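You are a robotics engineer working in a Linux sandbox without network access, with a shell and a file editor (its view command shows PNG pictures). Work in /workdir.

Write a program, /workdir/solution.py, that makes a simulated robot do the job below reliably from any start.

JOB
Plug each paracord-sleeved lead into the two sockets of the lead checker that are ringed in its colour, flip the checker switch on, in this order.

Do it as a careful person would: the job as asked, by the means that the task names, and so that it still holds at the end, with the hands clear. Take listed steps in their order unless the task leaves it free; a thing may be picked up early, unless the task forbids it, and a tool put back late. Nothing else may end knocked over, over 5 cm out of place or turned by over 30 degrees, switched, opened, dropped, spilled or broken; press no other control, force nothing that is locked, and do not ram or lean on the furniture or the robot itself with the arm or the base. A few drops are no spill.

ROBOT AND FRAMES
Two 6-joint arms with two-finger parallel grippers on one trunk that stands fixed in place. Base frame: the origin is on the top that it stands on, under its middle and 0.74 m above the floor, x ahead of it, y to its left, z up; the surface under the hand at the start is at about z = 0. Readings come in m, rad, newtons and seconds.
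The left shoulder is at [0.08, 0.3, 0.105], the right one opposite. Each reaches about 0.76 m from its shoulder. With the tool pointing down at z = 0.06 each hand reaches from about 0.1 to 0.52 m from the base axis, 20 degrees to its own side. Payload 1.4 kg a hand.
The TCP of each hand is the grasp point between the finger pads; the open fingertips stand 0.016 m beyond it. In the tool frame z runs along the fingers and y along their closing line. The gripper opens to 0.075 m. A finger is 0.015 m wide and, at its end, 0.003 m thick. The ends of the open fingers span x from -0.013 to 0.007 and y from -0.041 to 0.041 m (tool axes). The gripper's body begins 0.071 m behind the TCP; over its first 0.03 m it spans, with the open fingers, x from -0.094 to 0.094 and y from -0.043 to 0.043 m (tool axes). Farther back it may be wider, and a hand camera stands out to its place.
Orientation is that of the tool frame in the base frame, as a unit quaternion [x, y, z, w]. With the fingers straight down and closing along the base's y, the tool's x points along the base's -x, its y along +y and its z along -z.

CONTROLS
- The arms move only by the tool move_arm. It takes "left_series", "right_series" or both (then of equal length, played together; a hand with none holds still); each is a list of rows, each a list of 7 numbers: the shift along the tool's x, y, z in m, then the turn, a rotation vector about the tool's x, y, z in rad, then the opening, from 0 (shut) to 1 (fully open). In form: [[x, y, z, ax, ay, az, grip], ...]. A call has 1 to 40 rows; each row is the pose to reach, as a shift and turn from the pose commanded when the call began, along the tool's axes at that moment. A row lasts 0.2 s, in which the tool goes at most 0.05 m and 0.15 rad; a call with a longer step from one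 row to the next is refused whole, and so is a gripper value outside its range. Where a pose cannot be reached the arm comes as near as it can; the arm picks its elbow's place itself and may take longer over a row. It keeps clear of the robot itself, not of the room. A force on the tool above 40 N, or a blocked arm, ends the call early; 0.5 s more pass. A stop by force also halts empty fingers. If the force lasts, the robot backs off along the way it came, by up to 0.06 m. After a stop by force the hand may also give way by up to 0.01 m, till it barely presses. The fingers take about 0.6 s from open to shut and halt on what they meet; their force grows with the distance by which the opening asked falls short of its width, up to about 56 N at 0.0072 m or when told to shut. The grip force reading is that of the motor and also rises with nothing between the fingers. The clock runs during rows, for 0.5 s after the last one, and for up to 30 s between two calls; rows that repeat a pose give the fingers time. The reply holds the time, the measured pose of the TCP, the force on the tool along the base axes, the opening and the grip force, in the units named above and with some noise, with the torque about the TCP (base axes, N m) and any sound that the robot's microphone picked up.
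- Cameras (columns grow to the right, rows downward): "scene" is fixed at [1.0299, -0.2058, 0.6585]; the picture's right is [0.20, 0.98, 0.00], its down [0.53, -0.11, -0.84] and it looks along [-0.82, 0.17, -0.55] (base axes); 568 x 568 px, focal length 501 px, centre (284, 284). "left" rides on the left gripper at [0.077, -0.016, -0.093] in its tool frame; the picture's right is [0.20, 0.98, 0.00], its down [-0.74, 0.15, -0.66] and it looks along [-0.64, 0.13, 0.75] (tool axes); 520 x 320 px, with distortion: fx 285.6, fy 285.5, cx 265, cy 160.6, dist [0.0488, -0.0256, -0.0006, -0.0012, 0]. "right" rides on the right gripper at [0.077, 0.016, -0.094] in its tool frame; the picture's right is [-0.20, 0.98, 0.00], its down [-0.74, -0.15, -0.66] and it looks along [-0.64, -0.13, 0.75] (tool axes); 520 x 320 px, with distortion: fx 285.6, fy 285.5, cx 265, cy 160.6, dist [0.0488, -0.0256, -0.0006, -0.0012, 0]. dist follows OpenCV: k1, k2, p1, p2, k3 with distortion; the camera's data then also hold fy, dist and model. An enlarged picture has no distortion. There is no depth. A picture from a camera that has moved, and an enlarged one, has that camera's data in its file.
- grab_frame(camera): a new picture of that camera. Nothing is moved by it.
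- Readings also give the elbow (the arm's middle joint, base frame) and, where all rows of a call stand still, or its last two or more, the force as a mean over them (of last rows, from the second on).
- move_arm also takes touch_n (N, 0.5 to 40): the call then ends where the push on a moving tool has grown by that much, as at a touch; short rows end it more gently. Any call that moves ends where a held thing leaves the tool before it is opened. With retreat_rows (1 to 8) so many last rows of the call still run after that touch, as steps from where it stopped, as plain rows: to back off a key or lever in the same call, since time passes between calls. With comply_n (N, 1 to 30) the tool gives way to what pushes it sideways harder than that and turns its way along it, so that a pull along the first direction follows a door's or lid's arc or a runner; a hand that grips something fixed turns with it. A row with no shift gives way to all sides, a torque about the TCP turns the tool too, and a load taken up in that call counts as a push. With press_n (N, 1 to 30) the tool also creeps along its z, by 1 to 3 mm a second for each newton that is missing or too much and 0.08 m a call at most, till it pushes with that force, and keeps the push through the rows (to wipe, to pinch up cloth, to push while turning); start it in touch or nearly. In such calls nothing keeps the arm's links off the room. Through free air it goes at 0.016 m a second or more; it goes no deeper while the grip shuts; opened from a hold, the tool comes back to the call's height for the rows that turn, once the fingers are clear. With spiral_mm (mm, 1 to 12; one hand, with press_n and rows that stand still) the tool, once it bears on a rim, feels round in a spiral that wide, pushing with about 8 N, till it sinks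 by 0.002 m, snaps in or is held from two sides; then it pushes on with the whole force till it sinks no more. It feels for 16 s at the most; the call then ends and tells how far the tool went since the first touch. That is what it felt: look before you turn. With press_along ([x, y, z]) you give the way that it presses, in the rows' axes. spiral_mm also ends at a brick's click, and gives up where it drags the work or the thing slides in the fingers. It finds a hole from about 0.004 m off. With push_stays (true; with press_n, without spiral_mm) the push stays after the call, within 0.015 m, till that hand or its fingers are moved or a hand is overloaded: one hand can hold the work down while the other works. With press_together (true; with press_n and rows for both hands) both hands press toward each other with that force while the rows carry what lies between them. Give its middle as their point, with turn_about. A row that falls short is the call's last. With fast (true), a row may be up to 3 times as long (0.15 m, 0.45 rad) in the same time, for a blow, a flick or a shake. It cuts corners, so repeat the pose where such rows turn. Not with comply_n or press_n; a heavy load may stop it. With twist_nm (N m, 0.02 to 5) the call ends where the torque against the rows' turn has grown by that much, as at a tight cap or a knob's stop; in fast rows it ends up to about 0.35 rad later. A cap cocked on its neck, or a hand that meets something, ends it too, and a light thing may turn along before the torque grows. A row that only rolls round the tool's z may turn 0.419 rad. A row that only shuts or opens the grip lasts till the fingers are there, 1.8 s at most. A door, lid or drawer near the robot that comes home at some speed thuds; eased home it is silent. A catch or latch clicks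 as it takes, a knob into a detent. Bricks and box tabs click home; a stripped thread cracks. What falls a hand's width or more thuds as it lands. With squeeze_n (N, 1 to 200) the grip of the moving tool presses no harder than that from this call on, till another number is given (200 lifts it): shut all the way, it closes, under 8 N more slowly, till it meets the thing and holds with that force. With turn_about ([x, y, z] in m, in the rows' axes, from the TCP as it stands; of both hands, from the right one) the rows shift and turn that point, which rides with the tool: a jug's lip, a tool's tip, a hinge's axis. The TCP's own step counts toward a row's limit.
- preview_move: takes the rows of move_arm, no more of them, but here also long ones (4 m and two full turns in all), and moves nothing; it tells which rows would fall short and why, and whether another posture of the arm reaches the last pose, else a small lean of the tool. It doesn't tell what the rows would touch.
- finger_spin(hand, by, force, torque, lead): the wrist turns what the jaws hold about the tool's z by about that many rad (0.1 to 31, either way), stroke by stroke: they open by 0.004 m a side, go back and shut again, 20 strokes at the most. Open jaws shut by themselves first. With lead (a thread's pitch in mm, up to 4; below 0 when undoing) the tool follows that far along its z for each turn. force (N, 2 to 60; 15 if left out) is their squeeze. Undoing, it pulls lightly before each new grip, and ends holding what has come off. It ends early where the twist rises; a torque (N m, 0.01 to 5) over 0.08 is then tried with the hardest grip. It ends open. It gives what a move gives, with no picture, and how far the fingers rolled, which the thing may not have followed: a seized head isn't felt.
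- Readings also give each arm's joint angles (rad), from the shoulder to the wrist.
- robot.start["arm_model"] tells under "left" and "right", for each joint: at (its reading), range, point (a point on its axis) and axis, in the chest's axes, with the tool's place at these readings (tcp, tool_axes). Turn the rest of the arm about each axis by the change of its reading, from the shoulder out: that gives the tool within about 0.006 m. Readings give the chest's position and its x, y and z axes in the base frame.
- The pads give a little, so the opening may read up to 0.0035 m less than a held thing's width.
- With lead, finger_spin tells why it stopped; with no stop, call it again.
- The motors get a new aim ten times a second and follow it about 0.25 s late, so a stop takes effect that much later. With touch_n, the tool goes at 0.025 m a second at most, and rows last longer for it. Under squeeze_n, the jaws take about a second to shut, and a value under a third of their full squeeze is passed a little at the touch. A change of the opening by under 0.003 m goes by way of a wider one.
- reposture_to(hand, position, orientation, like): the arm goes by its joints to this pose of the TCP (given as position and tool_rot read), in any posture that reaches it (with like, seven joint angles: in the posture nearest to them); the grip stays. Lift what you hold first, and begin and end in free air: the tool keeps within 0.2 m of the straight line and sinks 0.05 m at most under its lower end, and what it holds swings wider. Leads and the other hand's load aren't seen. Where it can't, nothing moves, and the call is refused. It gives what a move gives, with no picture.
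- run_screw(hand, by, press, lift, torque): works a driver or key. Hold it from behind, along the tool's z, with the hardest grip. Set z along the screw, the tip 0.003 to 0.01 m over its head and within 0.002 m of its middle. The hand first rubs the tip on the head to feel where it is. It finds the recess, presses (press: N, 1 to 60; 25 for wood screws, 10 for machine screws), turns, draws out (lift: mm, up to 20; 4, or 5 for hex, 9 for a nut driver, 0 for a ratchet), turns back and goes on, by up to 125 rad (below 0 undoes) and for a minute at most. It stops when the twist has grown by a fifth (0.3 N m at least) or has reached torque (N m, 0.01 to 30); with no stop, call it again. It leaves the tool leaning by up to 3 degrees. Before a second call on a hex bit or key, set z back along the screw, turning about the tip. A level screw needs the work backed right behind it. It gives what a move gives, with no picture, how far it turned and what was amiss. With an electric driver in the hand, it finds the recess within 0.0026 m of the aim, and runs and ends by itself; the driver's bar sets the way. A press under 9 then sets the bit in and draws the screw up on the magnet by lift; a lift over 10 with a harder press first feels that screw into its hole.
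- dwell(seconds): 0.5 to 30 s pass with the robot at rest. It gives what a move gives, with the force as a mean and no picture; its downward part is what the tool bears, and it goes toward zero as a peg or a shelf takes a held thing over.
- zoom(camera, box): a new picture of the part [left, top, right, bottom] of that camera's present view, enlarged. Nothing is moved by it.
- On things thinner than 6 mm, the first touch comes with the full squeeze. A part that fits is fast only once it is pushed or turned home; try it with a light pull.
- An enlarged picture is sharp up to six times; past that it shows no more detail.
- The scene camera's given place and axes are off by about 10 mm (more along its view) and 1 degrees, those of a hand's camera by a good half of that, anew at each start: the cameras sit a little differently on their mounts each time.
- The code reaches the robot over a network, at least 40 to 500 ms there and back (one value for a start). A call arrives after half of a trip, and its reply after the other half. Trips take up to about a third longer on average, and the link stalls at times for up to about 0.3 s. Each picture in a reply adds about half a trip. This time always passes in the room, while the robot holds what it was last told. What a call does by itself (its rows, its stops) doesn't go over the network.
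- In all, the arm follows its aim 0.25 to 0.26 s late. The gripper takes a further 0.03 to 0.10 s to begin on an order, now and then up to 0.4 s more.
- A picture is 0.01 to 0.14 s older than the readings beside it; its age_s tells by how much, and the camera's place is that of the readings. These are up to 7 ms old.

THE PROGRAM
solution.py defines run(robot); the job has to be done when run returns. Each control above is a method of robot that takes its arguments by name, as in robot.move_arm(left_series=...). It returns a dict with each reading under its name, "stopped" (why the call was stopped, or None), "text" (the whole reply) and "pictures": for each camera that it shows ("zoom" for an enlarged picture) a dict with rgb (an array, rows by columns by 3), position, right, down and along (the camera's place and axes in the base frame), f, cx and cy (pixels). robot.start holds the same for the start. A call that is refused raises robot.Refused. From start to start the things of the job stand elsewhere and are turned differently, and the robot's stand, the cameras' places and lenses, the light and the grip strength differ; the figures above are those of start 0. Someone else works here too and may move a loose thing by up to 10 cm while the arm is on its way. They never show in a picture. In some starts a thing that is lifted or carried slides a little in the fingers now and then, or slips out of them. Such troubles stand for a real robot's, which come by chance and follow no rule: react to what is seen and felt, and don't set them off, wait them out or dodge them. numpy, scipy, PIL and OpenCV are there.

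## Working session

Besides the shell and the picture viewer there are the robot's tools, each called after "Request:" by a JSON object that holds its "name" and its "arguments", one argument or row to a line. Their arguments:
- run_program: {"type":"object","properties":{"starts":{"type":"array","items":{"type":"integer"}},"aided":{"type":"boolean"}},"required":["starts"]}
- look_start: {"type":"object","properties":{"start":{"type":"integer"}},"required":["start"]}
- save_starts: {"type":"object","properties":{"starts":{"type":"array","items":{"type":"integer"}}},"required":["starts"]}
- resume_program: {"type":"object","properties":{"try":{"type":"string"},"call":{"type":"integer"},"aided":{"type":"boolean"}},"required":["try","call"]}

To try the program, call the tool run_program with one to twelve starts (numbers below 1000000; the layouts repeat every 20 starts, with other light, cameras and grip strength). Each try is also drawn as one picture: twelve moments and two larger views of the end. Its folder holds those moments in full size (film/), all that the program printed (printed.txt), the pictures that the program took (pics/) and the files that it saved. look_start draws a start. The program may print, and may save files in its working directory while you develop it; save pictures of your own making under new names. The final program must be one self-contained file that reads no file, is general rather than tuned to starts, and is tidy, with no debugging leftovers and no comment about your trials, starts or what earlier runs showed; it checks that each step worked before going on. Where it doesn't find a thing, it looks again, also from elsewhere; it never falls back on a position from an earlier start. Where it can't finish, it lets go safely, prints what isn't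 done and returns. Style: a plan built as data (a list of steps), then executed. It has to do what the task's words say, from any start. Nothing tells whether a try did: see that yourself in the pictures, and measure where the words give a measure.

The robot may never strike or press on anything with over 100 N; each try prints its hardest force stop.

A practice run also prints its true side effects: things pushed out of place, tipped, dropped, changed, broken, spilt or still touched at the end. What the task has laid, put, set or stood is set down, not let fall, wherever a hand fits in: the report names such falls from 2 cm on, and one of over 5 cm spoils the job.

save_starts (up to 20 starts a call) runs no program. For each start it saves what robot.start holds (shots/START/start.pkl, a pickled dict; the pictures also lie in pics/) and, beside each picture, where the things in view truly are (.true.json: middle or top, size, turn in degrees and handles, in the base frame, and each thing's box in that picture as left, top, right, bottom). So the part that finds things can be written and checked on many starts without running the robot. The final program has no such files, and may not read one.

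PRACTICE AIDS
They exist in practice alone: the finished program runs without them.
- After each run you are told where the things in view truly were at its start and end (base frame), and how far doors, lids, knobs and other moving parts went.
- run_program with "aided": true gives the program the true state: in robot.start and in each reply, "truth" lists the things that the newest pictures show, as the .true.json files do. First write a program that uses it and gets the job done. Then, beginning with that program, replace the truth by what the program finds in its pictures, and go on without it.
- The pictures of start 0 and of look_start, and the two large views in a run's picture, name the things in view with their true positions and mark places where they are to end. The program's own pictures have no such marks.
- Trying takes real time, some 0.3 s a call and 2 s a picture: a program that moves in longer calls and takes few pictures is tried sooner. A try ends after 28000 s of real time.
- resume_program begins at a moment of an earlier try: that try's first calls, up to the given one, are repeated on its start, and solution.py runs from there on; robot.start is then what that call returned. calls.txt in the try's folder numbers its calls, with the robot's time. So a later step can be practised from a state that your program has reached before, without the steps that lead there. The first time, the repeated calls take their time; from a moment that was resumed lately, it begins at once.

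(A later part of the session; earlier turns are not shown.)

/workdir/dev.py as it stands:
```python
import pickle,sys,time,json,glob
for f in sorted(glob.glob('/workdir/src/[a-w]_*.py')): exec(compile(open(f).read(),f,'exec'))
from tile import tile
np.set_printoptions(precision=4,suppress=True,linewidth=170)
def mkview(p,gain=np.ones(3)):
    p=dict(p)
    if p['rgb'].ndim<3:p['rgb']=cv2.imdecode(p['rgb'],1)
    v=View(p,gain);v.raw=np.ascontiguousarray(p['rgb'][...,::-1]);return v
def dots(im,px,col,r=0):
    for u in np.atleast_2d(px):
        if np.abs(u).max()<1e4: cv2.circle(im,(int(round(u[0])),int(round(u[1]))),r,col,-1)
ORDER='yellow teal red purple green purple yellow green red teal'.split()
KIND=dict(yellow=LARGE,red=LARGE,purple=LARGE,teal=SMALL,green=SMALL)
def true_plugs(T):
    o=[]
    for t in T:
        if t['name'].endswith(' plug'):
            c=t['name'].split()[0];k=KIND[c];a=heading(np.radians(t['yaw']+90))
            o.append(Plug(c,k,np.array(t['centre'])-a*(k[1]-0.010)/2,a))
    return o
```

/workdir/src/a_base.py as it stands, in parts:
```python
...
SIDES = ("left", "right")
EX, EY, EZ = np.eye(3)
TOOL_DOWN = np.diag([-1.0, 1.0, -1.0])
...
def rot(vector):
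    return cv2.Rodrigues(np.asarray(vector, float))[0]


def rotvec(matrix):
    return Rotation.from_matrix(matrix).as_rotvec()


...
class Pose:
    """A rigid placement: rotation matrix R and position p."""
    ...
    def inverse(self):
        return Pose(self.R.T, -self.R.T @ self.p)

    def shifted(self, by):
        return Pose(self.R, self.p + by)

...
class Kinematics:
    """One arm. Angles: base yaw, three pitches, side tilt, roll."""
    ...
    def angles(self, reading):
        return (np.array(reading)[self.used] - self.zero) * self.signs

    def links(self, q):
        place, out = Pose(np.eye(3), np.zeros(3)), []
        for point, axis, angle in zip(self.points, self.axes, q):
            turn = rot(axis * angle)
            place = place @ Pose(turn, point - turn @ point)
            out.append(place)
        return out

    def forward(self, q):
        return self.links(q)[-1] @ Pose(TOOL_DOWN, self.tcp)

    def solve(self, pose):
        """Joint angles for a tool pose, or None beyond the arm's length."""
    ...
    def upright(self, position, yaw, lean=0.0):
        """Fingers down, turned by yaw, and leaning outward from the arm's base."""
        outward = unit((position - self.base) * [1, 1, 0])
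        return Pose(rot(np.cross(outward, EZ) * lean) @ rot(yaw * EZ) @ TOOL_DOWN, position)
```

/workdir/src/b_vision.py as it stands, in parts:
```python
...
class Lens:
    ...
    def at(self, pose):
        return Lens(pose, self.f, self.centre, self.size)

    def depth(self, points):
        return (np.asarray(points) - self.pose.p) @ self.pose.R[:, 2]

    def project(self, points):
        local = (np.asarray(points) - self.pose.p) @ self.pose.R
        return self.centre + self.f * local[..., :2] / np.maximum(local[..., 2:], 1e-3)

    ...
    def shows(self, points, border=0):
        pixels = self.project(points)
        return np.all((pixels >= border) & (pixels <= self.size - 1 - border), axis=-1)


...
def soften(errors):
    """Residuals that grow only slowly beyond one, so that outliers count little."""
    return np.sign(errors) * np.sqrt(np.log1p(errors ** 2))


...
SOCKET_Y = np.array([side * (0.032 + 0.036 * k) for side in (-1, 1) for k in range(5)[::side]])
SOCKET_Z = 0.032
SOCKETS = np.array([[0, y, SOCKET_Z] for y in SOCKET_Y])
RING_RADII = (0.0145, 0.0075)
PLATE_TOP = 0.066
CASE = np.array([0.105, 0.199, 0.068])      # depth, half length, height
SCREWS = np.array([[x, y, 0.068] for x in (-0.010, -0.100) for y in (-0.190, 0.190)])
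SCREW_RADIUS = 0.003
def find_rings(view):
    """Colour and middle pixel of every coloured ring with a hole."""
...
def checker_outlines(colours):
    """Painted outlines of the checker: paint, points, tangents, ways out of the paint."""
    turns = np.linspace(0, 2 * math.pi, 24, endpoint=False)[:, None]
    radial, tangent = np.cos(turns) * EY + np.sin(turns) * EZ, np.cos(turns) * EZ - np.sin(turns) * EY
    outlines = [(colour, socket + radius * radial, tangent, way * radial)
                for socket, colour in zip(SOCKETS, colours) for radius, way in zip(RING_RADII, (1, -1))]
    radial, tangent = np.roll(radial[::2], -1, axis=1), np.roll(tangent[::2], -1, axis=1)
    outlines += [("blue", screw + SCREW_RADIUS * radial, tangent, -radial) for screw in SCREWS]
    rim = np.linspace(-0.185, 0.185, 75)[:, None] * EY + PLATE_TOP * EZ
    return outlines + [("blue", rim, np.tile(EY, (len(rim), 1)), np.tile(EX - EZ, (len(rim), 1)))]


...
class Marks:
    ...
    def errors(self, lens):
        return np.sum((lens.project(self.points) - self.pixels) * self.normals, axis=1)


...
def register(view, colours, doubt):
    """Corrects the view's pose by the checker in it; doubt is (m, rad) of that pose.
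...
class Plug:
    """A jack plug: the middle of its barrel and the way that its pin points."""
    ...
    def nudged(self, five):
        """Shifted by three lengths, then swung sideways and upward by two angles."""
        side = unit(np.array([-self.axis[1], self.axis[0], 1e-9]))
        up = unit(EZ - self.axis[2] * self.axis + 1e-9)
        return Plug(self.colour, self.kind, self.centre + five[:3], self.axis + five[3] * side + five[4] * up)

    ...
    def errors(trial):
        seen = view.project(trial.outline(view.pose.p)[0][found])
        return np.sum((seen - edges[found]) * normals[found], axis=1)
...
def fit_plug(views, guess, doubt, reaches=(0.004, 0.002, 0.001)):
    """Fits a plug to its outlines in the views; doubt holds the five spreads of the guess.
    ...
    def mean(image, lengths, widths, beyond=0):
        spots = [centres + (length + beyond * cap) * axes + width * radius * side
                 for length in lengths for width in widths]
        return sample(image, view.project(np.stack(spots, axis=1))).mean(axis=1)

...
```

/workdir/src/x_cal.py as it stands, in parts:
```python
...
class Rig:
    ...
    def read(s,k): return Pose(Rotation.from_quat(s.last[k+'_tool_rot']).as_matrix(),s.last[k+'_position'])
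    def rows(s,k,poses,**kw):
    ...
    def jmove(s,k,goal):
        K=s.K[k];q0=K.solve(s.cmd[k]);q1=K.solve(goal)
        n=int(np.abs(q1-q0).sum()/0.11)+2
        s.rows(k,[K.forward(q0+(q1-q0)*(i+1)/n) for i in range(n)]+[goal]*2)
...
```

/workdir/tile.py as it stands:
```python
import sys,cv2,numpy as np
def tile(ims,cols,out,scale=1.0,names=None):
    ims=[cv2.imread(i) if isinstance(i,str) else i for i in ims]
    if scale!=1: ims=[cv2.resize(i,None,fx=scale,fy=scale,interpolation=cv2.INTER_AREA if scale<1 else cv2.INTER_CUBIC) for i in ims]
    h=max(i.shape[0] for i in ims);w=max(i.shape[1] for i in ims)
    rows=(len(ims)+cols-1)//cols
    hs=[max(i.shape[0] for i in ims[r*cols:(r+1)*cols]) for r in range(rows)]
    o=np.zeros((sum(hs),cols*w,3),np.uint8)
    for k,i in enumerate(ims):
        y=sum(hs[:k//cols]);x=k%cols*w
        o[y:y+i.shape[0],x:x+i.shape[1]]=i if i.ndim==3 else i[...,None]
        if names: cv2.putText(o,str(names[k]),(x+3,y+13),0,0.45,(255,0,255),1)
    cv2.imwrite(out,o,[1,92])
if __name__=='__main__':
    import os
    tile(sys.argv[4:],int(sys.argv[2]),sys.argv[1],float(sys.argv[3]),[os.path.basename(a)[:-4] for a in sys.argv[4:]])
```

View /workdir/v/a.jpg

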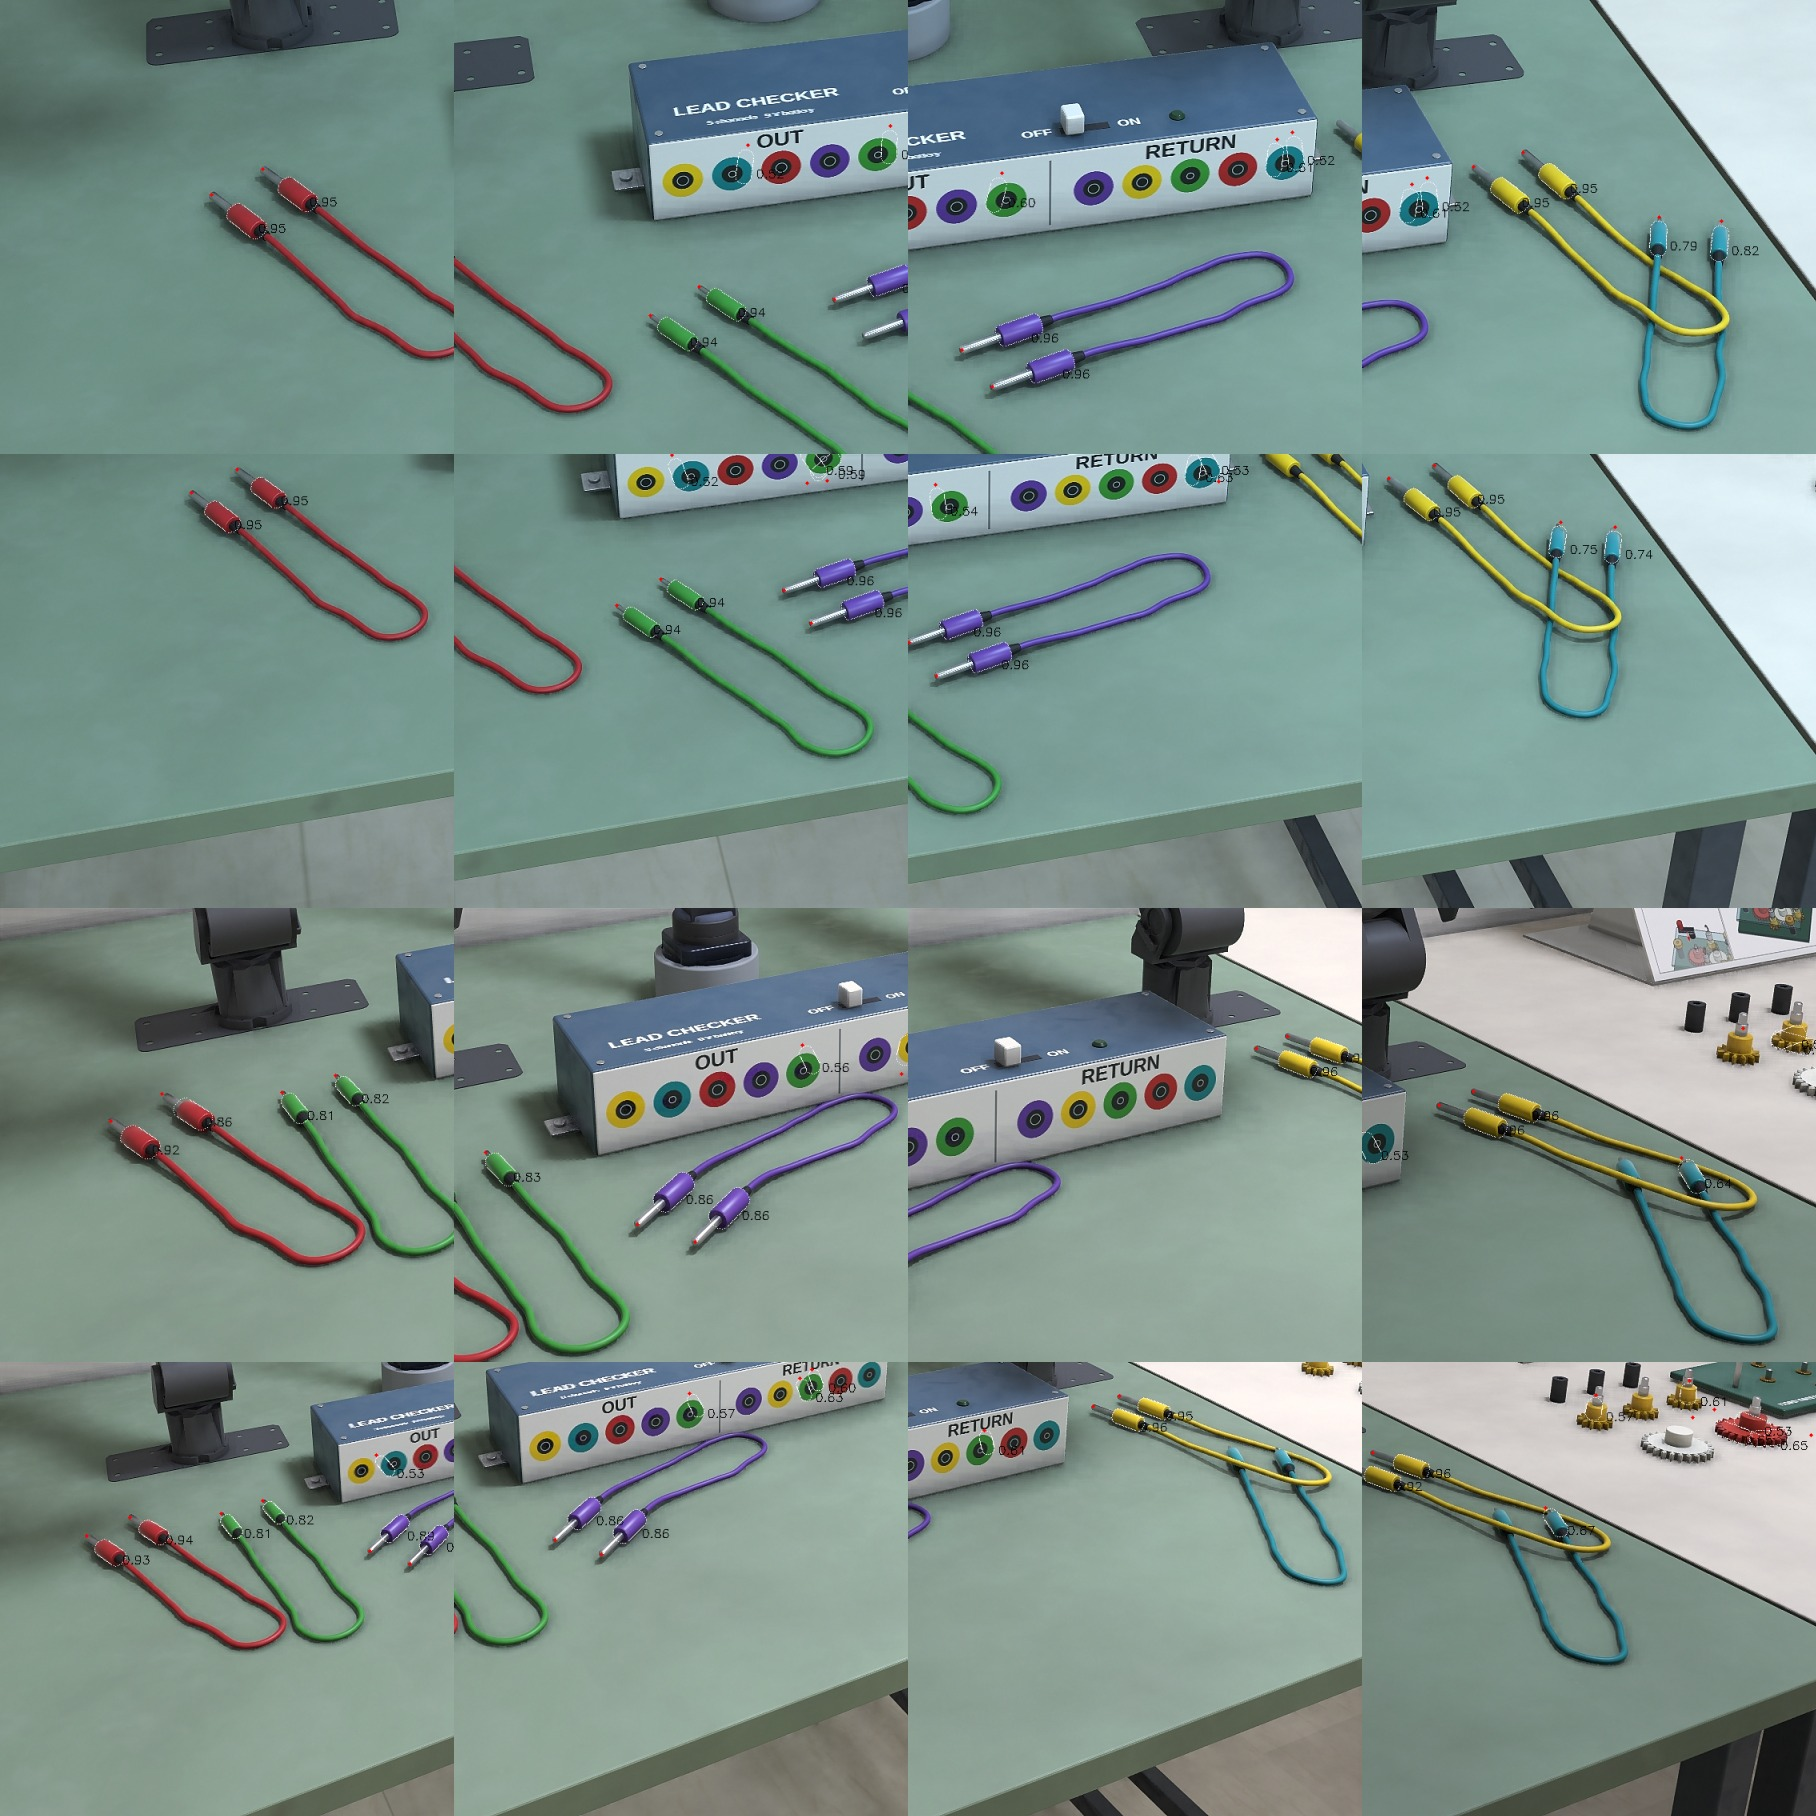

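```bash
cd /workdir; python3 - <<'E'
import re
p='src/b_vision.py';s=open(p).read()
s=s.replace("SOCKET_Z = 0.032","SOCKET_Z = 0.034").replace("PLATE_TOP = 0.066","PLATE_TOP = np.array([-0.0012, 0, 0.068])").replace("[0.105, 0.199, 0.068]","[0.110, 0.200, 0.070]").replace("[x, y, 0.068] for x in (-0.010, -0.100)","[x, y, 0.0707] for x in (-0.0102, -0.0998)").replace("PLATE_TOP * EZ","PLATE_TOP")
open(p,'w').write(s)
E
cat > t7.py <<'E'
from dev import *
D={}
for s in (0,2,3,5):
    L=pickle.load(open(f'runs/003_start{s}/log.pkl','rb'));st=pickle.load(open(f'shots/{s}/start.pkl','rb'))
    T=json.load(open(f'shots/{s}/pics/000_scene.true.json'))['things']
    sw=np.array([t for t in T if 'switch' in t['name']][0]['centre']);org=sw*[1,1,0]+[0.0253,-0.020,0]
    tp=[Plug(p.colour,p.kind,(p.centre-org)*[1,1,0]+[0,0,p.radius],p.axis) for p in true_plugs(T)]
    for side in SIDES:
        K=Kinematics(st['arm_model'][side],st['chest position'])
        E=[];prev=None;cur=None
        for e in L:
            if e[1]!=side: continue
            if e[0]=='move': prev,cur=cur,K.angles(e[3][side+'_joint angles'])
            elif e[2] in('box','plug'): E.append((mkview(e[3]),cur,cur-prev,e[2]))
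        ms=[K.forward(q).inverse()@v.stated for v,q,_,_ in E]
        M=Pose(Rotation.from_matrix([m.R for m in ms]).mean().as_matrix(),np.mean([m.p for m in ms],0))
        print(s,side,'mount',M.p,np.std([m.p for m in ms],0))
        obs={}
        def cam(x,q): return (K.forward(q+x[:6])@M.nudged(x[6:12])).shifted(-org)
        x=np.zeros(12)
        for it in range(2):
            for i,(v,q,dq,tag) in enumerate(E):
                q=K.solve(v.stated@M.inverse())
                v.pose=cam(x,q)
                if it==0 and len(find_rings(v))<3: continue
                m=register(v,ORDER,(0.012,0.04) if it==0 else (.003,.008)) if tag=='box' else None
                pl=[]
                if it:
                    for p in tp:
                        if v.shows(p.centre,25) and v.depth(p.centre)<.35:
                            f=fit_plug([v],p,np.array([.004,.004,.0001,.03,.01]),(.006,.003,.0015))
                            if f.score>.75: pl.append((p.centre,v.project(f.centre)))
                if m is not None or pl: obs[i]=(v.at(v.pose),q,dq,m,pl)
            if it==0: x=least_squares(lambda x:np.concatenate([m.errors(l.at(cam(x,q)))/5 for l,q,_,m,_ in obs.values()]+[x/np.array([.03]*6+[.004]*3+[.008]*3)]),x).x
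        D[s,side]=(K,M,org,list(obs.values()));print(len(obs),sum(o[3] is not None for o in obs.values()))
pickle.dump(D,open('cal.pkl','wb'))
E
time python3 t7.py
cat > t8.py <<'E'
from dev import *
D=pickle.load(open('cal.pkl','rb'))
def torques(K,q):
    L=K.links(q);P=K.points
    cs=[(1,1.4,(P[1]+P[2])/2),(2,1.0,(P[2]+P[3])/2),(3,.45,P[4]),(4,.4,P[5]),(5,.7,P[5]+[-.01,0,-.05])]
    t=np.zeros(6)
    for j in range(6):
        for k,m,c in cs:
            if k>=j:t[j]+=np.cross(L[k](c)-L[j](P[j]),-9.81*m*EZ)@(L[j].R@K.axes[j])
    return t
np.set_printoptions(precision=2)
for key,(K,M,org,obs) in D.items():
  tq=[torques(K,o[1]) for o in obs]
  for name,on in (('off',(0,0,0)),('+comp',(1,0,0)),('+bl',(1,1,0)),('+base',(1,1,1))):
    sig=np.array([.03]*6+[.004]*3+[.008]*3+[1e-9+on[0]*v for v in(0,.005,.005,.03,.03,.03)]+[1e-9+on[1]*.005]*6+[1e-9+on[2]*v for v in (.005,.005,.005,.01,.01,0)])
    def res(z,show=False):
        x=z*sig;r=[z];E=[];EP=[]
        for (l,q,dq,m,pl),t in zip(obs,tq):
            c=l.at((Pose(rot(x[27:30]),x[24:27])@K.forward(q+x[:6]+x[12:18]*t+x[18:24]*np.tanh(dq/.02))@M.nudged(x[6:12])).shifted(-org))
            if m is not None: e=m.errors(c);r.append(soften(e)*np.sqrt(30/len(e)));E.append(np.sqrt(np.mean(e**2)))
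            for p,u in pl: e=c.project(p)-u;r.append(soften(e/.7));EP.append(np.linalg.norm(e))
        if show: print(key,name,'box',np.percentile(E,[50,90]),'plug',np.percentile(EP,[50,90]))
        return np.concatenate(r)
    z=least_squares(res,np.zeros(30),method='lm').x;res(z,True);x=z*sig
  print('    off',np.degrees(x[:6]),'mount',x[6:9]*1000,np.degrees(x[9:12]),'\n    comp',np.degrees(x[12:18]),'bl',np.degrees(x[18:24]),'base',x[24:27]*1000,np.degrees(x[27:29]))
E
time python3 t8.py
```

```text
0 left mount [ 0.0778 -0.0163 -0.0937] [0.0003 0.0004 0.0003]
21 18
0 right mount [ 0.0773  0.016  -0.0938] [0.0003 0.0003 0.0002]
21 18
2 left mount [ 0.0775 -0.0154 -0.0938] [0.0006 0.0005 0.0002]
22 18
2 right mount [ 0.0775  0.0158 -0.0941] [0.0003 0.0002 0.0002]
19 18
3 left mount [ 0.0769 -0.0164 -0.0935] [0.0005 0.0002 0.0003]
21 18
3 right mount [ 0.0771  0.0162 -0.094 ] [0.0005 0.0002 0.0003]
22 18
5 left mount [ 0.0778 -0.0165 -0.094 ] [0.0004 0.0006 0.0003]
18 18
5 right mount [ 0.077   0.0157 -0.094 ] [0.0003 0.0007 0.0002]
21 18
(0, 'left') off box [0.66 1.31] plug [ 8.54 17.57]
(0, 'left') +comp box [0.7  1.31] plug [6.4  8.09]
(0, 'left') +bl box [0.68 0.85] plug [3.79 7.02]
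(0, 'left') +base box [0.35 0.67] plug [0.47 2.91]
    off [-0.56 -0.11  0.51 -1.89  2.05 -2.54] mount [-3.53  3.35  3.42] [0.51 0.04 0.39] 
    comp [ 0.    0.07  0.06  0.13  0.16 -0.19] bl [-0.16 -0.06 -0.02 -0.01 -0.06 -0.02] base [-2.02 -3.86 -3.32] [ 0.05 -1.13]
(0, 'right') off box [0.47 0.79] plug [2.29 2.44]
(0, 'right') +comp box [0.42 0.6 ] plug [1.1  1.56]
(0, 'right') +bl box [0.34 0.53] plug [1.61 2.36]
(0, 'right') +base box [0.24 0.32] plug [0.81 1.68]
    off [ 0.38  0.62  0.85 -1.55 -1.24 -1.97] mount [0.81 2.7  3.04] [ 0.15 -0.22 -0.03] 
    comp [ 0.    0.01 -0.07  0.9  -0.19 -0.02] bl [-0.1  -0.02 -0.   -0.   -0.07 -0.02] base [-1.63 -0.48 -1.46] [-0.27 -0.95]
(2, 'left') off box [0.59 0.87] plug [2.87 5.27]
(2, 'left') +comp box [0.53 0.67] plug [2.49 3.41]
(2, 'left') +bl box [0.45 0.7 ] plug [2.01 3.51]
(2, 'left') +base box [0.31 0.46] plug [1.08 2.61]
    off [ 0.47 -0.06  0.41 -1.92 -1.85 -1.7 ] mount [ -0.21  -1.45 -10.97] [ 0.05 -0.36 -0.12] 
    comp [ 0.    0.05  0.02  0.71  1.   -0.02] bl [-0.07 -0.02 -0.03 -0.   -0.03 -0.06] base [-3.36  2.3  -5.04] [-0.   -1.23]
(2, 'right') off box [1.   1.46] plug [10.01 10.01]
(2, 'right') +comp box [0.9  1.19] plug [15.96 15.96]
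(2, 'right') +bl box [0.47 1.1 ] plug [15.75 15.75]
(2, 'right') +base box [0.33 0.56] plug [2.75 2.75]
    off [ 0.03 -0.2  -0.78 -3.06 -1.68  1.54] mount [ 4.34 -2.84 -0.83] [-0.14 -0.11 -0.41] 
    comp [-0.    0.06  0.04  0.48  0.47 -0.  ] bl [-0.17 -0.11 -0.07 -0.04 -0.03 -0.05] base [-12.48   5.85  -5.53] [ 0.04 -0.95]
(3, 'left') off box [0.7  1.59] plug [3.16 5.17]
(3, 'left') +comp box [0.73 1.37] plug [3.7  5.34]
(3, 'left') +bl box [0.52 1.21] plug [2.31 6.18]
(3, 'left') +base box [0.26 0.36] plug [0.89 2.25]
    off [-0.52 -0.62 -0.12  1.75  1.43  2.12] mount [-1.38 -5.28 -4.7 ] [0.17 0.27 0.1 ] 
    comp [-0.    0.06  0.06  0.29  0.33  0.01] bl [-0.13 -0.06 -0.03 -0.01 -0.01 -0.04] base [ 9.65  1.91 -3.  ] [ 0.13 -0.45]
(3, 'right') off box [0.65 1.08] plug [1.82 5.5 ]
(3, 'right') +comp box [0.6 0.9] plug [1.42 7.43]
(3, 'right') +bl box [0.55 0.78] plug [1.8 6. ]
(3, 'right') +base box [0.48 0.55] plug [0.69 1.31]
    off [-0.22  0.96 -0.51  0.48  0.74 -2.59] mount [ 0.39 -0.33  7.11] [ 0.44 -0.14  0.12] 
    comp [-0.   -0.01  0.14  0.75  0.3  -0.09] bl [-0.08 -0.01  0.01 -0.02 -0.04 -0.  ] base [ 7.15 -2.2  -0.75] [-0.08 -0.65]
(5, 'left') off box [0.86 2.47] plug [1.39 1.39]
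(5, 'left') +comp box [0.71 2.48] plug [1.55 1.55]
(5, 'left') +bl box [0.58 1.92] plug [1.01 1.01]
(5, 'left') +base box [0.29 0.41] plug [1.09 1.09]
    off [0.08 1.32 0.15 2.5  0.32 0.48] mount [ 3.9  -1.63  2.42] [-0.12  0.26  0.03] 
    comp [-0.   -0.02 -0.01  0.7  -0.07  0.  ] bl [-0.18 -0.06 -0.02 -0.03 -0.02 -0.04] base [13.28  2.   -7.3 ] [ 0.63 -1.23]
(5, 'right') off box [0.86 1.11] plug [3.21 6.4 ]
(5, 'right') +comp box [0.76 1.08] plug [2.38 5.74]
(5, 'right') +bl box [0.55 0.89] plug [3.35 5.36]
(5, 'right') +base box [0.3  0.43] plug [0.85 1.16]
    off [ 0.61  0.84  0.99  1.16 -2.33  1.28] mount [-0.86  1.11  3.83] [-0.19  0.35  0.23] 
    comp [-0.    0.01 -0.18  1.03  0.83 -0.06] bl [-0.09  0.01  0.01 -0.    0.03 -0.  ] base [ 7.87  4.6  -2.21] [ 0.09 -1.28]
real	0m49.978s
user	0m50.517s
sys	0m1.060s

real	2m22.089s
user	2m20.631s
sys	0m1.496s
```

```bash
cd /workdir; cat > t9.py <<'E'
from dev import *
np.set_printoptions(precision=2)
for s in (0,2,3,5):
    L=pickle.load(open(f'runs/003_start{s}/log.pkl','rb'));st=pickle.load(open(f'shots/{s}/start.pkl','rb'))
    for side in SIDES:
        K=Kinematics(st['arm_model'][side],st['chest position']);E=[];A=[];B=[];MM=[]
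        for e in L:
            if e[1]!=side or e[0]!='pic': continue
            r=e[5];q=K.angles(r[side+'_joint angles']);P=Pose(Rotation.from_quat(r[side+'_tool_rot']).as_matrix(),r[side+'_position'])
            F=K.forward(q);E.append(np.r_[(P.p-F.p)*1000,1000*rotvec(P.R@F.R.T)]);A.append(np.r_[1,F.p]);
            p=e[3];m=P.inverse()@Pose(np.array([p['right'],p['down'],p['along']]).T,p['position']);MM.append(np.r_[m.p,rotvec(m.R)]*1000)
        E=np.array(E);c=np.linalg.lstsq(np.array(A),E[:,:3],rcond=None)[0]
        print(s,side,E.mean(0),E.std(0),(E[:,:3]-A@c).std(0),'mount',np.mean(MM,0),np.std(MM,0)[:3])
E
python3 t9.py
```

```text
0 left [-0.01  0.03 -0.08  0.13 -0.26 -0.34] [0.2  0.17 0.25 0.98 0.88 1.27] [0.19 0.16 0.23] mount [  77.77  -16.18  -93.7  -599.31 -488.73 1303.91] [0.3  0.45 0.19]
0 right [-0.05  0.03 -0.04  0.64 -0.36 -0.18] [0.21 0.21 0.21 0.88 0.95 1.27] [0.21 0.2  0.2 ] mount [  77.25   15.97  -93.86 -514.43 -632.48 1690.81] [0.26 0.43 0.17]
2 left [ 0.16  0.08  0.23  0.11 -0.15  0.05] [0.19 0.19 0.2  1.11 1.05 1.04] [0.18 0.19 0.18] mount [  77.32  -15.62  -93.52 -599.76 -488.38 1302.81] [0.58 0.5  0.21]
2 right [ 0.19  0.13  0.14  0.19  0.37 -0.06] [0.18 0.21 0.21 0.96 1.03 0.98] [0.17 0.2  0.2 ] mount [  77.54   15.95  -94.01 -514.36 -631.69 1689.76] [0.31 0.32 0.21]
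3 left [ 0.01  0.17  0.14  0.29 -0.36 -0.08] [0.24 0.23 0.23 1.35 1.59 0.74] [0.24 0.2  0.19] mount [  76.94  -16.41  -93.38 -599.19 -488.04 1302.87] [0.6  0.3  0.31]
3 right [ 0.04  0.14  0.07 -0.35 -0.12  0.07] [0.3  0.19 0.31 1.09 1.06 0.9 ] [0.27 0.17 0.28] mount [  77.24   16.32  -94.08 -515.65 -632.09 1689.8 ] [0.44 0.24 0.23]
5 left [ 0.19  0.08  0.13 -0.25 -0.26  0.21] [0.25 0.18 0.24 1.23 1.16 1.11] [0.19 0.15 0.21] mount [  77.79  -16.26  -93.82 -598.73 -489.22 1304.54] [0.33 0.77 0.19]
5 right [ 0.23  0.2   0.11  0.15 -0.47  0.38] [0.21 0.21 0.23 0.95 1.21 1.12] [0.18 0.2  0.22] mount [  77.08   15.95  -93.9  -514.58 -633.   1691.4 ] [0.24 0.55 0.2 ]
```

```bash
cd /workdir; cat > t10.py <<'E'
from dev import *
D=pickle.load(open('cal.pkl','rb'))
def torques(K,q):
    L=K.links(q);P=K.points
    cs=[(1,1.4,(P[1]+P[2])/2),(2,1.0,(P[2]+P[3])/2),(3,.45,P[4]),(4,.4,P[5]),(5,.7,P[5]+[-.01,0,-.05])]
    t=np.zeros(6)
    for j in range(6):
        for k,m,c in cs:
            if k>=j:t[j]+=np.cross(L[k](c)-L[j](P[j]),-9.81*m*EZ)@(L[j].R@K.axes[j])
    return t
out={}
for key,(K,M,org,obs) in D.items():
    tq=[torques(K,o[1]) for o in obs]
    names=[f'{w}{j}{a}' for j in range(7) for w in 'tr' for a in 'xyz']+[f'{w}{j}' for w in('comp','bl','gain','cos','sg') for j in range(6)]
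    def cam(x,q,dq,t):
        e=x[42:].reshape(5,6)
        q=q+e[0]*t+e[1]*np.tanh(dq/.02)+e[2]*q+e[3]*(np.cos(q)-1)+e[4]*np.tanh(t/.05)
        P=Pose(np.eye(3),-org)
        for j in range(6):
            R=rot(x[6*j+3:6*j+6])@rot(K.axes[j]*q[j]);P=P@Pose(R,K.points[j]-R@K.points[j]+x[6*j:6*j+3])
        return P@Pose(TOOL_DOWN,K.tcp)@Pose(rot(x[39:42])@M.R,M.p+x[36:39])
    def r1(o,P):
        l,q,dq,m,pl=o;c=l.at(P);r=[]
        if m is not None: e=m.errors(c);r.append(e/.3*np.sqrt(40/len(e)))
        for p,u in pl: r.append((c.project(p)-u)/.8)
        return np.concatenate(r)
    x=np.zeros(72);sig=np.array([.005,.005,.005,.02,.02,.02]*7+[.005]*30)
    for it in range(5):
        A=[];b=[];G=[]
        for o,t in zip(obs,tq):
            P=cam(x,o[1],o[2],t);r=r1(o,P);Pi=P.inverse()
            J=np.array([(r1(o,P.nudged(d*1e-6))-r)/1e-6 for d in np.eye(6)]).T
            w=1/np.sqrt(1+(r/(3 if it>1 else 100))**2)
            Q,U=np.linalg.qr(J*w[:,None]);T=[]
            for d in np.eye(72):
                e=Pi@cam(x+d*1e-6,o[1],o[2],t);T.append(np.r_[e.p,e.R[2,1],e.R[0,2],e.R[1,0]]/1e-6)
            T=np.array(T).T;A.append(U@T);b.append(U@T@x-Q.T@(r*w))
            G.append(U@T[:,[5,10,16,22,27,35]])
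        AA=np.vstack(A);bb=np.concatenate(b)
        x=np.linalg.solve(AA.T@AA+np.diag(sig**-2),AA.T@bb)
    from scipy.linalg import block_diag
    out[key]=(AA,bb,block_diag(*G))
pickle.dump((names,out),open('lin.pkl','wb'))
E
cat > t11.py <<'E'
import pickle,numpy as np
names,out=pickle.load(open('lin.pkl','rb'))
sig=np.array([.005,.005,.005,.02,.02,.02]*7+[.005]*30);sq=np.full(6,.001);n=len(sig)
for it in range(60):
    num=np.zeros(n);den=np.zeros(n);nq=np.zeros(6);dq=np.zeros(6);X=[];rr=[]
    for A,b,G in out.values():
        s=np.r_[sig,np.tile(sq,G.shape[1]//6)];B=np.hstack([A,G])*s
        C=np.linalg.inv(B.T@B+np.eye(len(s)));z=C@B.T@b;g=1-np.diag(C);x=z*s
        num+=x[:n]**2;den+=g[:n];nq+=(x[n:]**2).reshape(-1,6).sum(0);dq+=g[n:].reshape(-1,6).sum(0);X.append(x[:n]);rr.append((B@z-b).std())
    sig=np.sqrt(num/(den+1e-9))+1e-7;sq=np.sqrt(nq/(dq+1e-9))+1e-7
np.set_printoptions(precision=1,suppress=True,linewidth=150)
print(sq*1000,np.round(rr,2))
for k,s,x in zip(names,sig,np.array(X).T):
    if s>2e-4:print(k,round(s*1000,1),x*1000)
E
time python3 t10.py; time python3 t11.py
```

```text
[0.9 0.4 0.3 0.4 0.5 0. ] [0.8 0.6 0.6 0.8 0.6 0.7 0.7 0.5]
t0x 8.9 [ -5.4  -1.4  -4.8 -14.4   8.4   7.3  13.9   7.1]
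t0y 2.7 [-2.6  0.   2.2  3.7  2.4 -1.9  0.9  4.6]
t0z 1.1 [ 0.7 -0.1 -0.6  0.6  0.  -0.2 -0.7 -0.3]
r0x 4.6 [-3.3 -2.2  3.   4.4 -0.3  0.4  9.2  0.4]
r0y 20.1 [-27.1 -18.8 -15.6 -21.9 -10.1 -18.1 -21.1 -23. ]
r0z 3.9 [-2.  -1.   0.9  0.6 -1.2 -3.3  3.   1. ]
t1x 1.2 [-0.5 -1.2 -1.5  0.3 -0.9 -0.5 -0.6 -1. ]
t1z 1.9 [ 2.2 -0.2 -1.7  1.9  0.  -0.7 -2.  -0.9]
r1x 7.8 [ 9.4 -7.6  0.1 -9.8  6.  -8.5  7.4 -3.2]
r1y 17.6 [25.6 13.4 10.  19.7  7.7 11.1 20.7 19. ]
r1z 6.3 [-4.2 -2.5  2.8  0.9 -2.9 -8.9  7.8  2.9]
r2x 1.6 [ 0.7  0.9  0.8  0.1  0.6  0.4 -1.1 -2. ]
r2z 8.5 [ -1.9  13.4   2.   -0.1  -2.    9.1 -12.8   6.9]
t3x 0.4 [ 0.1 -0.1 -0.2  0.2  0.   0.1  0.  -0. ]
r3y 35.4 [-29.8 -16.3 -29.9 -68.1  25.1  14.1  44.9  19.2]
r3z 0.2 [-0. -0.  0. -0. -0. -0. -0.  0.]
r4x 23.2 [ 23.  -18.8 -31.5 -26.2  15.1  16.    2.5 -33.7]
r4z 2.5 [-0.9  0.2  4.8 -1.3 -1.6 -0.7 -0.3  1.3]
t5y 0.3 [-0.  -0.  -0.1 -0.  -0.1 -0.  -0.  -0.1]
t5z 2.3 [-1.  -0.4  2.  -0.1  0.1 -1.9 -0.5  0. ]
r5z 31.4 [-27.2 -31.7 -28.9   1.9  49.3 -39.8  -8.1  22.7]
t6x 5.0 [-2.4 -3.4  9.5  3.6  6.9 -3.5  0.8 -3.7]
t6y 1.3 [-0.5  0.1 -0.2  1.1 -1.3  0.1  1.  -0.5]
t6z 4.2 [ 3.3  1.3 -6.6  0.2 -0.3  6.6  1.8  0.9]
r6x 3.6 [-1.9  3.2  5.   2.9 -3.2  0.1 -3.4 -4. ]
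r6y 4.2 [ 6.   2.3  0.  -2.2  6.   4.6 -0.9 -0.1]
r6z 18.7 [ 20.2   8.5  12.7 -27.   11.    9.8 -21.7   2.1]
comp3 9.6 [ 0.   9.   4.8  6.7  6.5 15.8 10.9 10.6]
bl0 1.9 [-1.9 -1.7 -1.1 -2.  -1.9 -1.7 -2.4 -1.8]
bl1 0.2 [-0.1 -0.2 -0.1 -0.2 -0.1 -0.3 -0.2 -0.2]
bl4 0.4 [-0.3 -0.6 -0.5 -0.1 -0.  -0.4 -0.1 -0.1]
bl5 0.4 [-0.1 -0.3 -0.3 -0.6 -0.4 -0.6 -0.2 -0.4]
gain3 0.4 [-0.  -0.   0.   0.   0.  -0.1  0.  -0. ]
gain4 5.7 [-5.9 -0.3 -6.  -3.3 -3.4 -6.   1.8 -2.3]
cos1 5.1 [ 3.5 -2.2 -1.1 -2.3  2.3 -1.2  2.4 -1.7]
cos2 6.8 [ 4.5 -8.1  3.8 -1.7  2.7 -5.7  4.3 -5.3]
cos3 12.1 [-15.2 -10.2   6.7  -1.4  -2.   -8.9   3.7  -0.1]
cos4 10.6 [5.1 0.2 9.2 9.3 6.6 7.5 7.5 3.6]
cos5 3.0 [ 2.3 -0.7 -5.2 -3.6  1.2 -1.1  1.  -2. ]
sg1 3.5 [1.  0.5 0.4 0.8 0.3 0.4 0.8 0.7]
sg3 2.9 [-0.7 -0.7  2.2 -0.4  0.8  1.1  1.1  0.6]
sg4 3.6 [ 6.6  1.1  0.7 -2.5  4.4  1.5  3.7  2. ]
real	0m17.426s
user	0m21.284s
sys	0m0.143s

real	0m1.704s
user	0m3.047s
sys	0m0.215s
```

```bash
cd /workdir; cat > t11.py <<'E'
import pickle,numpy as np
names,out=pickle.load(open('lin.pkl','rb'))
np.set_printoptions(precision=1,suppress=True,linewidth=150)
def fit(use,show=False):
  I=[names.index(u) for u in use];n=len(I);sig=np.full(n,.01);mu=np.zeros(n);sq=np.full(6,.0006)
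  hasmu=np.array([u in('r0y','t0x','t0z') or u[0] in 'cbgs' for u in use])
  for it in range(25 if show else 10):
    num=np.zeros(n);den=np.zeros(n);nq=np.zeros(6);dq=np.zeros(6);X=[];rr=[];ev=0;H=np.diag(np.where(hasmu,1/.02**2,1e14));h=np.zeros(n)
    for A,b,G in out.values():
        A=A[:,I];s=np.r_[sig,np.tile(sq,G.shape[1]//6)];B=np.hstack([A,G])*s
        S=B@B.T+np.eye(len(b))*.7;Si=np.linalg.inv(S);r=b-A@mu
        z=B.T@Si@r;g=np.sum(B*(Si@B),0);x=z*s;ev+=-.5*r@Si@r-.5*np.linalg.slogdet(S)[1]
        H=H+A.T@Si@A;h+=A.T@Si@b
        num+=x[:n]**2;den+=g[:n];nq+=(x[n:]**2).reshape(-1,6).sum(0);dq+=g[n:].reshape(-1,6).sum(0);X.append(x[:n]+mu);rr.append((B@z-r).std())
    sig=np.sqrt(num/(den+1e-9))+1e-5;sq=np.sqrt(nq/(dq+1e-9))+1e-6;mu=np.linalg.solve(H,h)
  if show:
    print(ev,sq*1000,np.round(rr,2))
    for k,m,s,x in zip(use,mu,sig,np.array(X).T): print(k,round(m*1000,1),round(s*1000,1),x*1000)
  return ev
use='t0x t0y t0z r0x r0y r0z r1y r2y r3y r4x r5z t6x t6y t6z r6x r6y r6z comp1 comp2 comp3 comp4 bl0 bl1 bl2 bl3 bl4 bl5'.split()
e=fit(use,True)
for _ in range(3):
    c=sorted([(round(fit(use+[k])),k) for k in names if k not in use])[::-1];print(c[:6]);use.append(c[0][1])
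fit(use,True)
E
time OMP_NUM_THREADS=1 python3 t11.py
```

```text
-1377.0450742200683 [1.  0.5 0.1 0.6 0.9 0.1] [0.9 0.7 0.7 0.8 0.6 0.8 0.8 0.6]
t0x 1.1 8.8 [ -5.   -2.4  -5.  -14.6   8.8   6.6  13.7   6.9]
t0y 0.0 2.9 [-3.5  0.7  2.8  4.   1.8 -1.1  0.5  4.7]
t0z -0.8 2.3 [ 1.6 -1.2 -2.6  3.4 -0.7 -1.5 -2.7 -2.3]
r0x 0.0 4.8 [-1.8 -3.9  1.7  4.4  0.  -1.4 10.8  0.4]
r0y -19.7 4.6 [-28.2 -17.3 -19.9 -21.7 -12.3 -17.6 -20.4 -21.3]
r0z 0.0 6.8 [-9.   6.   7.4  3.  -6.5 -5.6  0.4 10.2]
r1y 0.0 13.0 [20.9  5.4  1.2 16.6  2.8  5.1 18.5 10.7]
r2y 0.0 0.0 [ 0.  0.  0. -0.  0.  0.  0. -0.]
r3y -0.0 36.8 [-29.6 -15.6 -25.9 -74.3  27.8  15.6  44.4  21.7]
r4x -0.0 27.0 [ 34.  -21.2 -34.4 -28.2  22.2  11.7   4.5 -39.6]
r5z -0.0 29.8 [-29.4 -28.  -25.1   3.   46.  -35.6  -6.8  25.3]
t6x 0.0 4.9 [-3.3 -4.1  8.9  3.2  6.6 -4.2  0.2 -3.9]
t6y -0.0 1.5 [-0.6  0.1 -0.   1.3 -1.6  0.   1.1 -0.8]
t6z 0.0 4.3 [ 3.5  1.6 -7.3  0.8 -0.4  8.1  2.6  0.7]
r6x -0.0 4.0 [-3.3  2.3  7.4  2.7 -3.8 -0.6 -2.2 -4. ]
r6y 0.0 4.7 [ 6.3  3.6  2.3  3.4  5.6  6.5  2.3 -0.5]
r6z 0.0 18.0 [ 21.6   8.1   7.9 -26.   10.6  11.5 -18.2   0.7]
comp1 0.3 0.4 [ 0.4  0.2  0.8  0.3  0.4  0.2 -0.3  0.4]
comp2 0.6 0.0 [0.6 0.6 0.6 0.6 0.6 0.6 0.6 0.6]
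comp3 8.7 4.2 [ 3.6 10.   4.1  8.4  7.2 14.7 10.7 11.5]
comp4 11.1 7.2 [18.3  5.9 19.9 10.  11.  16.9  1.4  6.8]
bl0 -1.8 0.4 [-1.8 -1.8 -1.3 -1.9 -2.  -1.8 -2.2 -2. ]
bl1 -0.6 0.0 [-0.6 -0.6 -0.6 -0.6 -0.6 -0.6 -0.6 -0.6]
bl2 -0.3 0.1 [-0.2 -0.3 -0.4 -0.4 -0.3 -0.3 -0.3 -0.2]
bl3 -0.2 0.1 [-0.3 -0.2 -0.2 -0.2 -0.2 -0.4 -0.3 -0.2]
bl4 -0.3 0.1 [-0.3 -0.4 -0.3 -0.3 -0.3 -0.4 -0.3 -0.4]
bl5 -0.5 0.1 [-0.5 -0.5 -0.6 -0.6 -0.6 -0.6 -0.5 -0.5]
[(-1343, 'r1x'), (-1345, 't4y'), (-1345, 't3y'), (-1345, 't2y'), (-1345, 't1y'), (-1354, 'r2z')]
[(-1317, 'r2z'), (-1325, 'sg4'), (-1331, 'cos4'), (-1337, 't1x'), (-1337, 'sg2'), (-1337, 'r3z')]
[(-1295, 'sg4'), (-1299, 'cos4'), (-1310, 'sg2'), (-1310, 'cos5'), (-1311, 'sg1'), (-1311, 'cos2')]
-1294.5935646351204 [0.9 0.5 0.4 0.4 0.6 0.1] [0.8 0.5 0.6 0.7 0.6 0.7 0.7 0.5]
t0x 1.4 8.9 [ -5.3  -1.5  -5.1 -14.3   8.6   7.5  14.2   7.1]
t0y 0.0 2.8 [-3.   0.5  2.7  4.   2.1 -1.2  0.4  4.8]
t0z -0.5 2.5 [ 3.2 -0.9 -2.7  3.3 -0.  -1.7 -2.7 -2.2]
r0x 0.0 4.4 [-5.2 -0.5  2.6  6.6 -2.1  1.8  6.3  0.7]
r0y -19.8 4.6 [-27.1 -19.8 -17.5 -21.3 -11.7 -17.9 -22.4 -22. ]
r0z -0.0 9.0 [ -4.9  -6.7   7.3   0.4  -1.6 -15.5  14.5   2.8]
r1y 0.0 12.7 [22.   7.7  1.1 16.   3.2  3.9 16.9 10.6]
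r2y 0.0 0.4 [ 0.  0.  0. -0.  0.  0. -0.  0.]
r3y -0.0 37.1 [-32.4 -14.8 -25.6 -74.3  26.4  16.9  45.6  21.9]
r4x -0.0 26.3 [ 28.1 -18.  -40.1 -26.   18.2  16.7   0.5 -38.8]
r5z -0.0 30.3 [-27.9 -30.8 -25.1   2.5  47.2 -37.3  -7.2  24. ]
t6x 0.0 5.1 [-2.4 -3.6  9.8  3.3  7.  -3.8  0.6 -3.7]
t6y -0.0 1.4 [-0.5  0.2 -0.1  1.3 -1.5  0.1  1.1 -0.7]
t6z 0.0 4.5 [ 4.3  1.7 -7.5  0.6 -0.2  8.3  2.7  0.5]
r6x 0.0 3.9 [-2.8  4.3  6.8  1.6 -3.6  0.4 -3.1 -3.5]
r6y 0.0 3.9 [ 5.3  2.3 -0.5  0.3  5.1  5.9 -0.4  0.4]
r6z 0.0 18.5 [ 21.3   7.2   9.6 -27.8  11.   10.9 -19.7   0.6]
comp1 0.6 0.0 [0.5 0.6 0.6 0.6 0.6 0.5 0.5 0.6]
comp2 0.6 0.2 [0.7 0.6 0.6 0.6 0.6 0.7 0.6 0.6]
comp3 8.7 4.5 [ 3.5 10.5  2.8  9.2  7.1 15.5 11.7  9.8]
comp4 4.5 6.3 [ 6.5  2.8  8.3  8.2  2.  11.8 -5.8  2.7]
bl0 -1.8 0.4 [-1.9 -1.8 -1.1 -1.9 -1.9 -1.7 -2.2 -2. ]
bl1 -0.5 0.0 [-0.5 -0.5 -0.5 -0.5 -0.5 -0.5 -0.5 -0.5]
bl2 -0.2 0.1 [-0.1 -0.2 -0.2 -0.2 -0.2 -0.2 -0.2 -0.1]
bl3 -0.2 0.1 [-0.2 -0.2 -0.2 -0.1 -0.2 -0.3 -0.2 -0.1]
bl4 -0.4 0.1 [-0.4 -0.5 -0.4 -0.4 -0.3 -0.4 -0.3 -0.4]
bl5 -0.4 0.0 [-0.4 -0.4 -0.4 -0.4 -0.5 -0.4 -0.4 -0.4]
r1x 0.0 8.2 [ 7.9 -8.   9.  -9.5  5.4 -9.6  8.6 -1.5]
r2z 0.0 10.4 [ -5.2  15.6   2.4   0.3  -5.6  11.1 -16.3   9.4]
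sg4 2.6 2.8 [ 6.9  1.4  1.1 -1.7  4.8  1.6  4.9  1.9]
real	0m15.199s
user	0m14.328s
sys	0m0.858s
```

```bash
cd /workdir; python3 - <<'E'
import pickle,numpy as np
L=pickle.load(open('runs/003_start5/log.pkl','rb'))
for e in L:
    if e[0]=='move' and e[1]=='left':
        k=[v for a,v in e[3].items() if 'reach' in a]
        if k: print(e[3]['left_joint angles'],e[3]['left_position'],k[0][:100])
E
cat > src/x_exp.py <<'E'

def run(robot):
    g=Rig(robot)
    sc=robot.start['pictures']['scene']
    def pix(p):
        d=np.array(p)-sc['position']; z=d@sc['along']; return np.array([sc['cx']+sc['f']*(d@sc['right'])/z,sc['cy']+sc['f']*(d@sc['down'])/z]),sc['f']/z
    def shot(p,h):
        u,sca=pix(p);h=max(h*sca,20);u=np.clip(u,h,568-h); g.shot('scene',[*(u-h),*(u+h)],'sc')
    k='right'
    for yaw,gr in((1.57,0.2),(0,0.2)):
        P=g.K[k].upright(np.array([.33,-.25,.1]),yaw-.4,0)
        g.grip[k]=gr;g.jmove(k,P);shot(P.p+[0,0,.09],.17);shot(P.p+[0,0,.02],.05)
    g.shot(k,[220,95,310,150],'f')
    g.grip[k]=1.0;g.rows(k,[g.cmd[k]]*4);g.shot(k,[135,115,225,170],'f');g.shot(k,[315,85,405,140],'f')
    P=g.K[k].upright(np.array([.35,-.08,.06]),0,0);g.jmove(k,P.shifted(EZ*.04));g.jmove(k,P)
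    for ax in (EY,EZ):
        for d in (0,0,.5,1,1.5,2,2.5,3,2.5,2,1.5,1,.5,0):
            print(ax,d,end=' ');g.rows(k,[P.shifted(ax*d/1000)]*2)
    print('long');g.rows(k,[P]*20)
    q=g.K[k].solve(P)
    for _ in range(3):
        g.jmove(k,P.shifted(np.random.randn(3)*.01));g.jmove(k,P)
        print('dither',end=' ');g.rows(k,[g.K[k].forward(q+np.array([.006,.006,-.006,.008,.008,.008])*(1-i//2/8)*(-1)**(i//2)) for i in range(18)])
    for z in (.03,.025,.022,.02,.018,.016,.014,.012,.01,.008,.006,.03):
        print(z,end=' ');g.rows(k,[Pose(P.R,[.35,-.08,z])]*4)
    pickle.dump(g.log,open('log.pkl','wb'))
E
(cat src/a_base.py; sed '/^def run/,$d' src/x_cal.py; echo 'import builtins;_f=open("log.txt","w")
def print(*a,**k): builtins.print(*a,file=_f,flush=True,**k)'; cat src/x_exp.py) > solution.py
```

```text
[-0.218, -0.757, 0.0, 2.313, 1.347, 1.569, 0.058] [0.1551, 0.3183, 0.1169] row 5 (row 5: the arm would meet the robot's body; short by 0.005 m and 0.087 rad)
```

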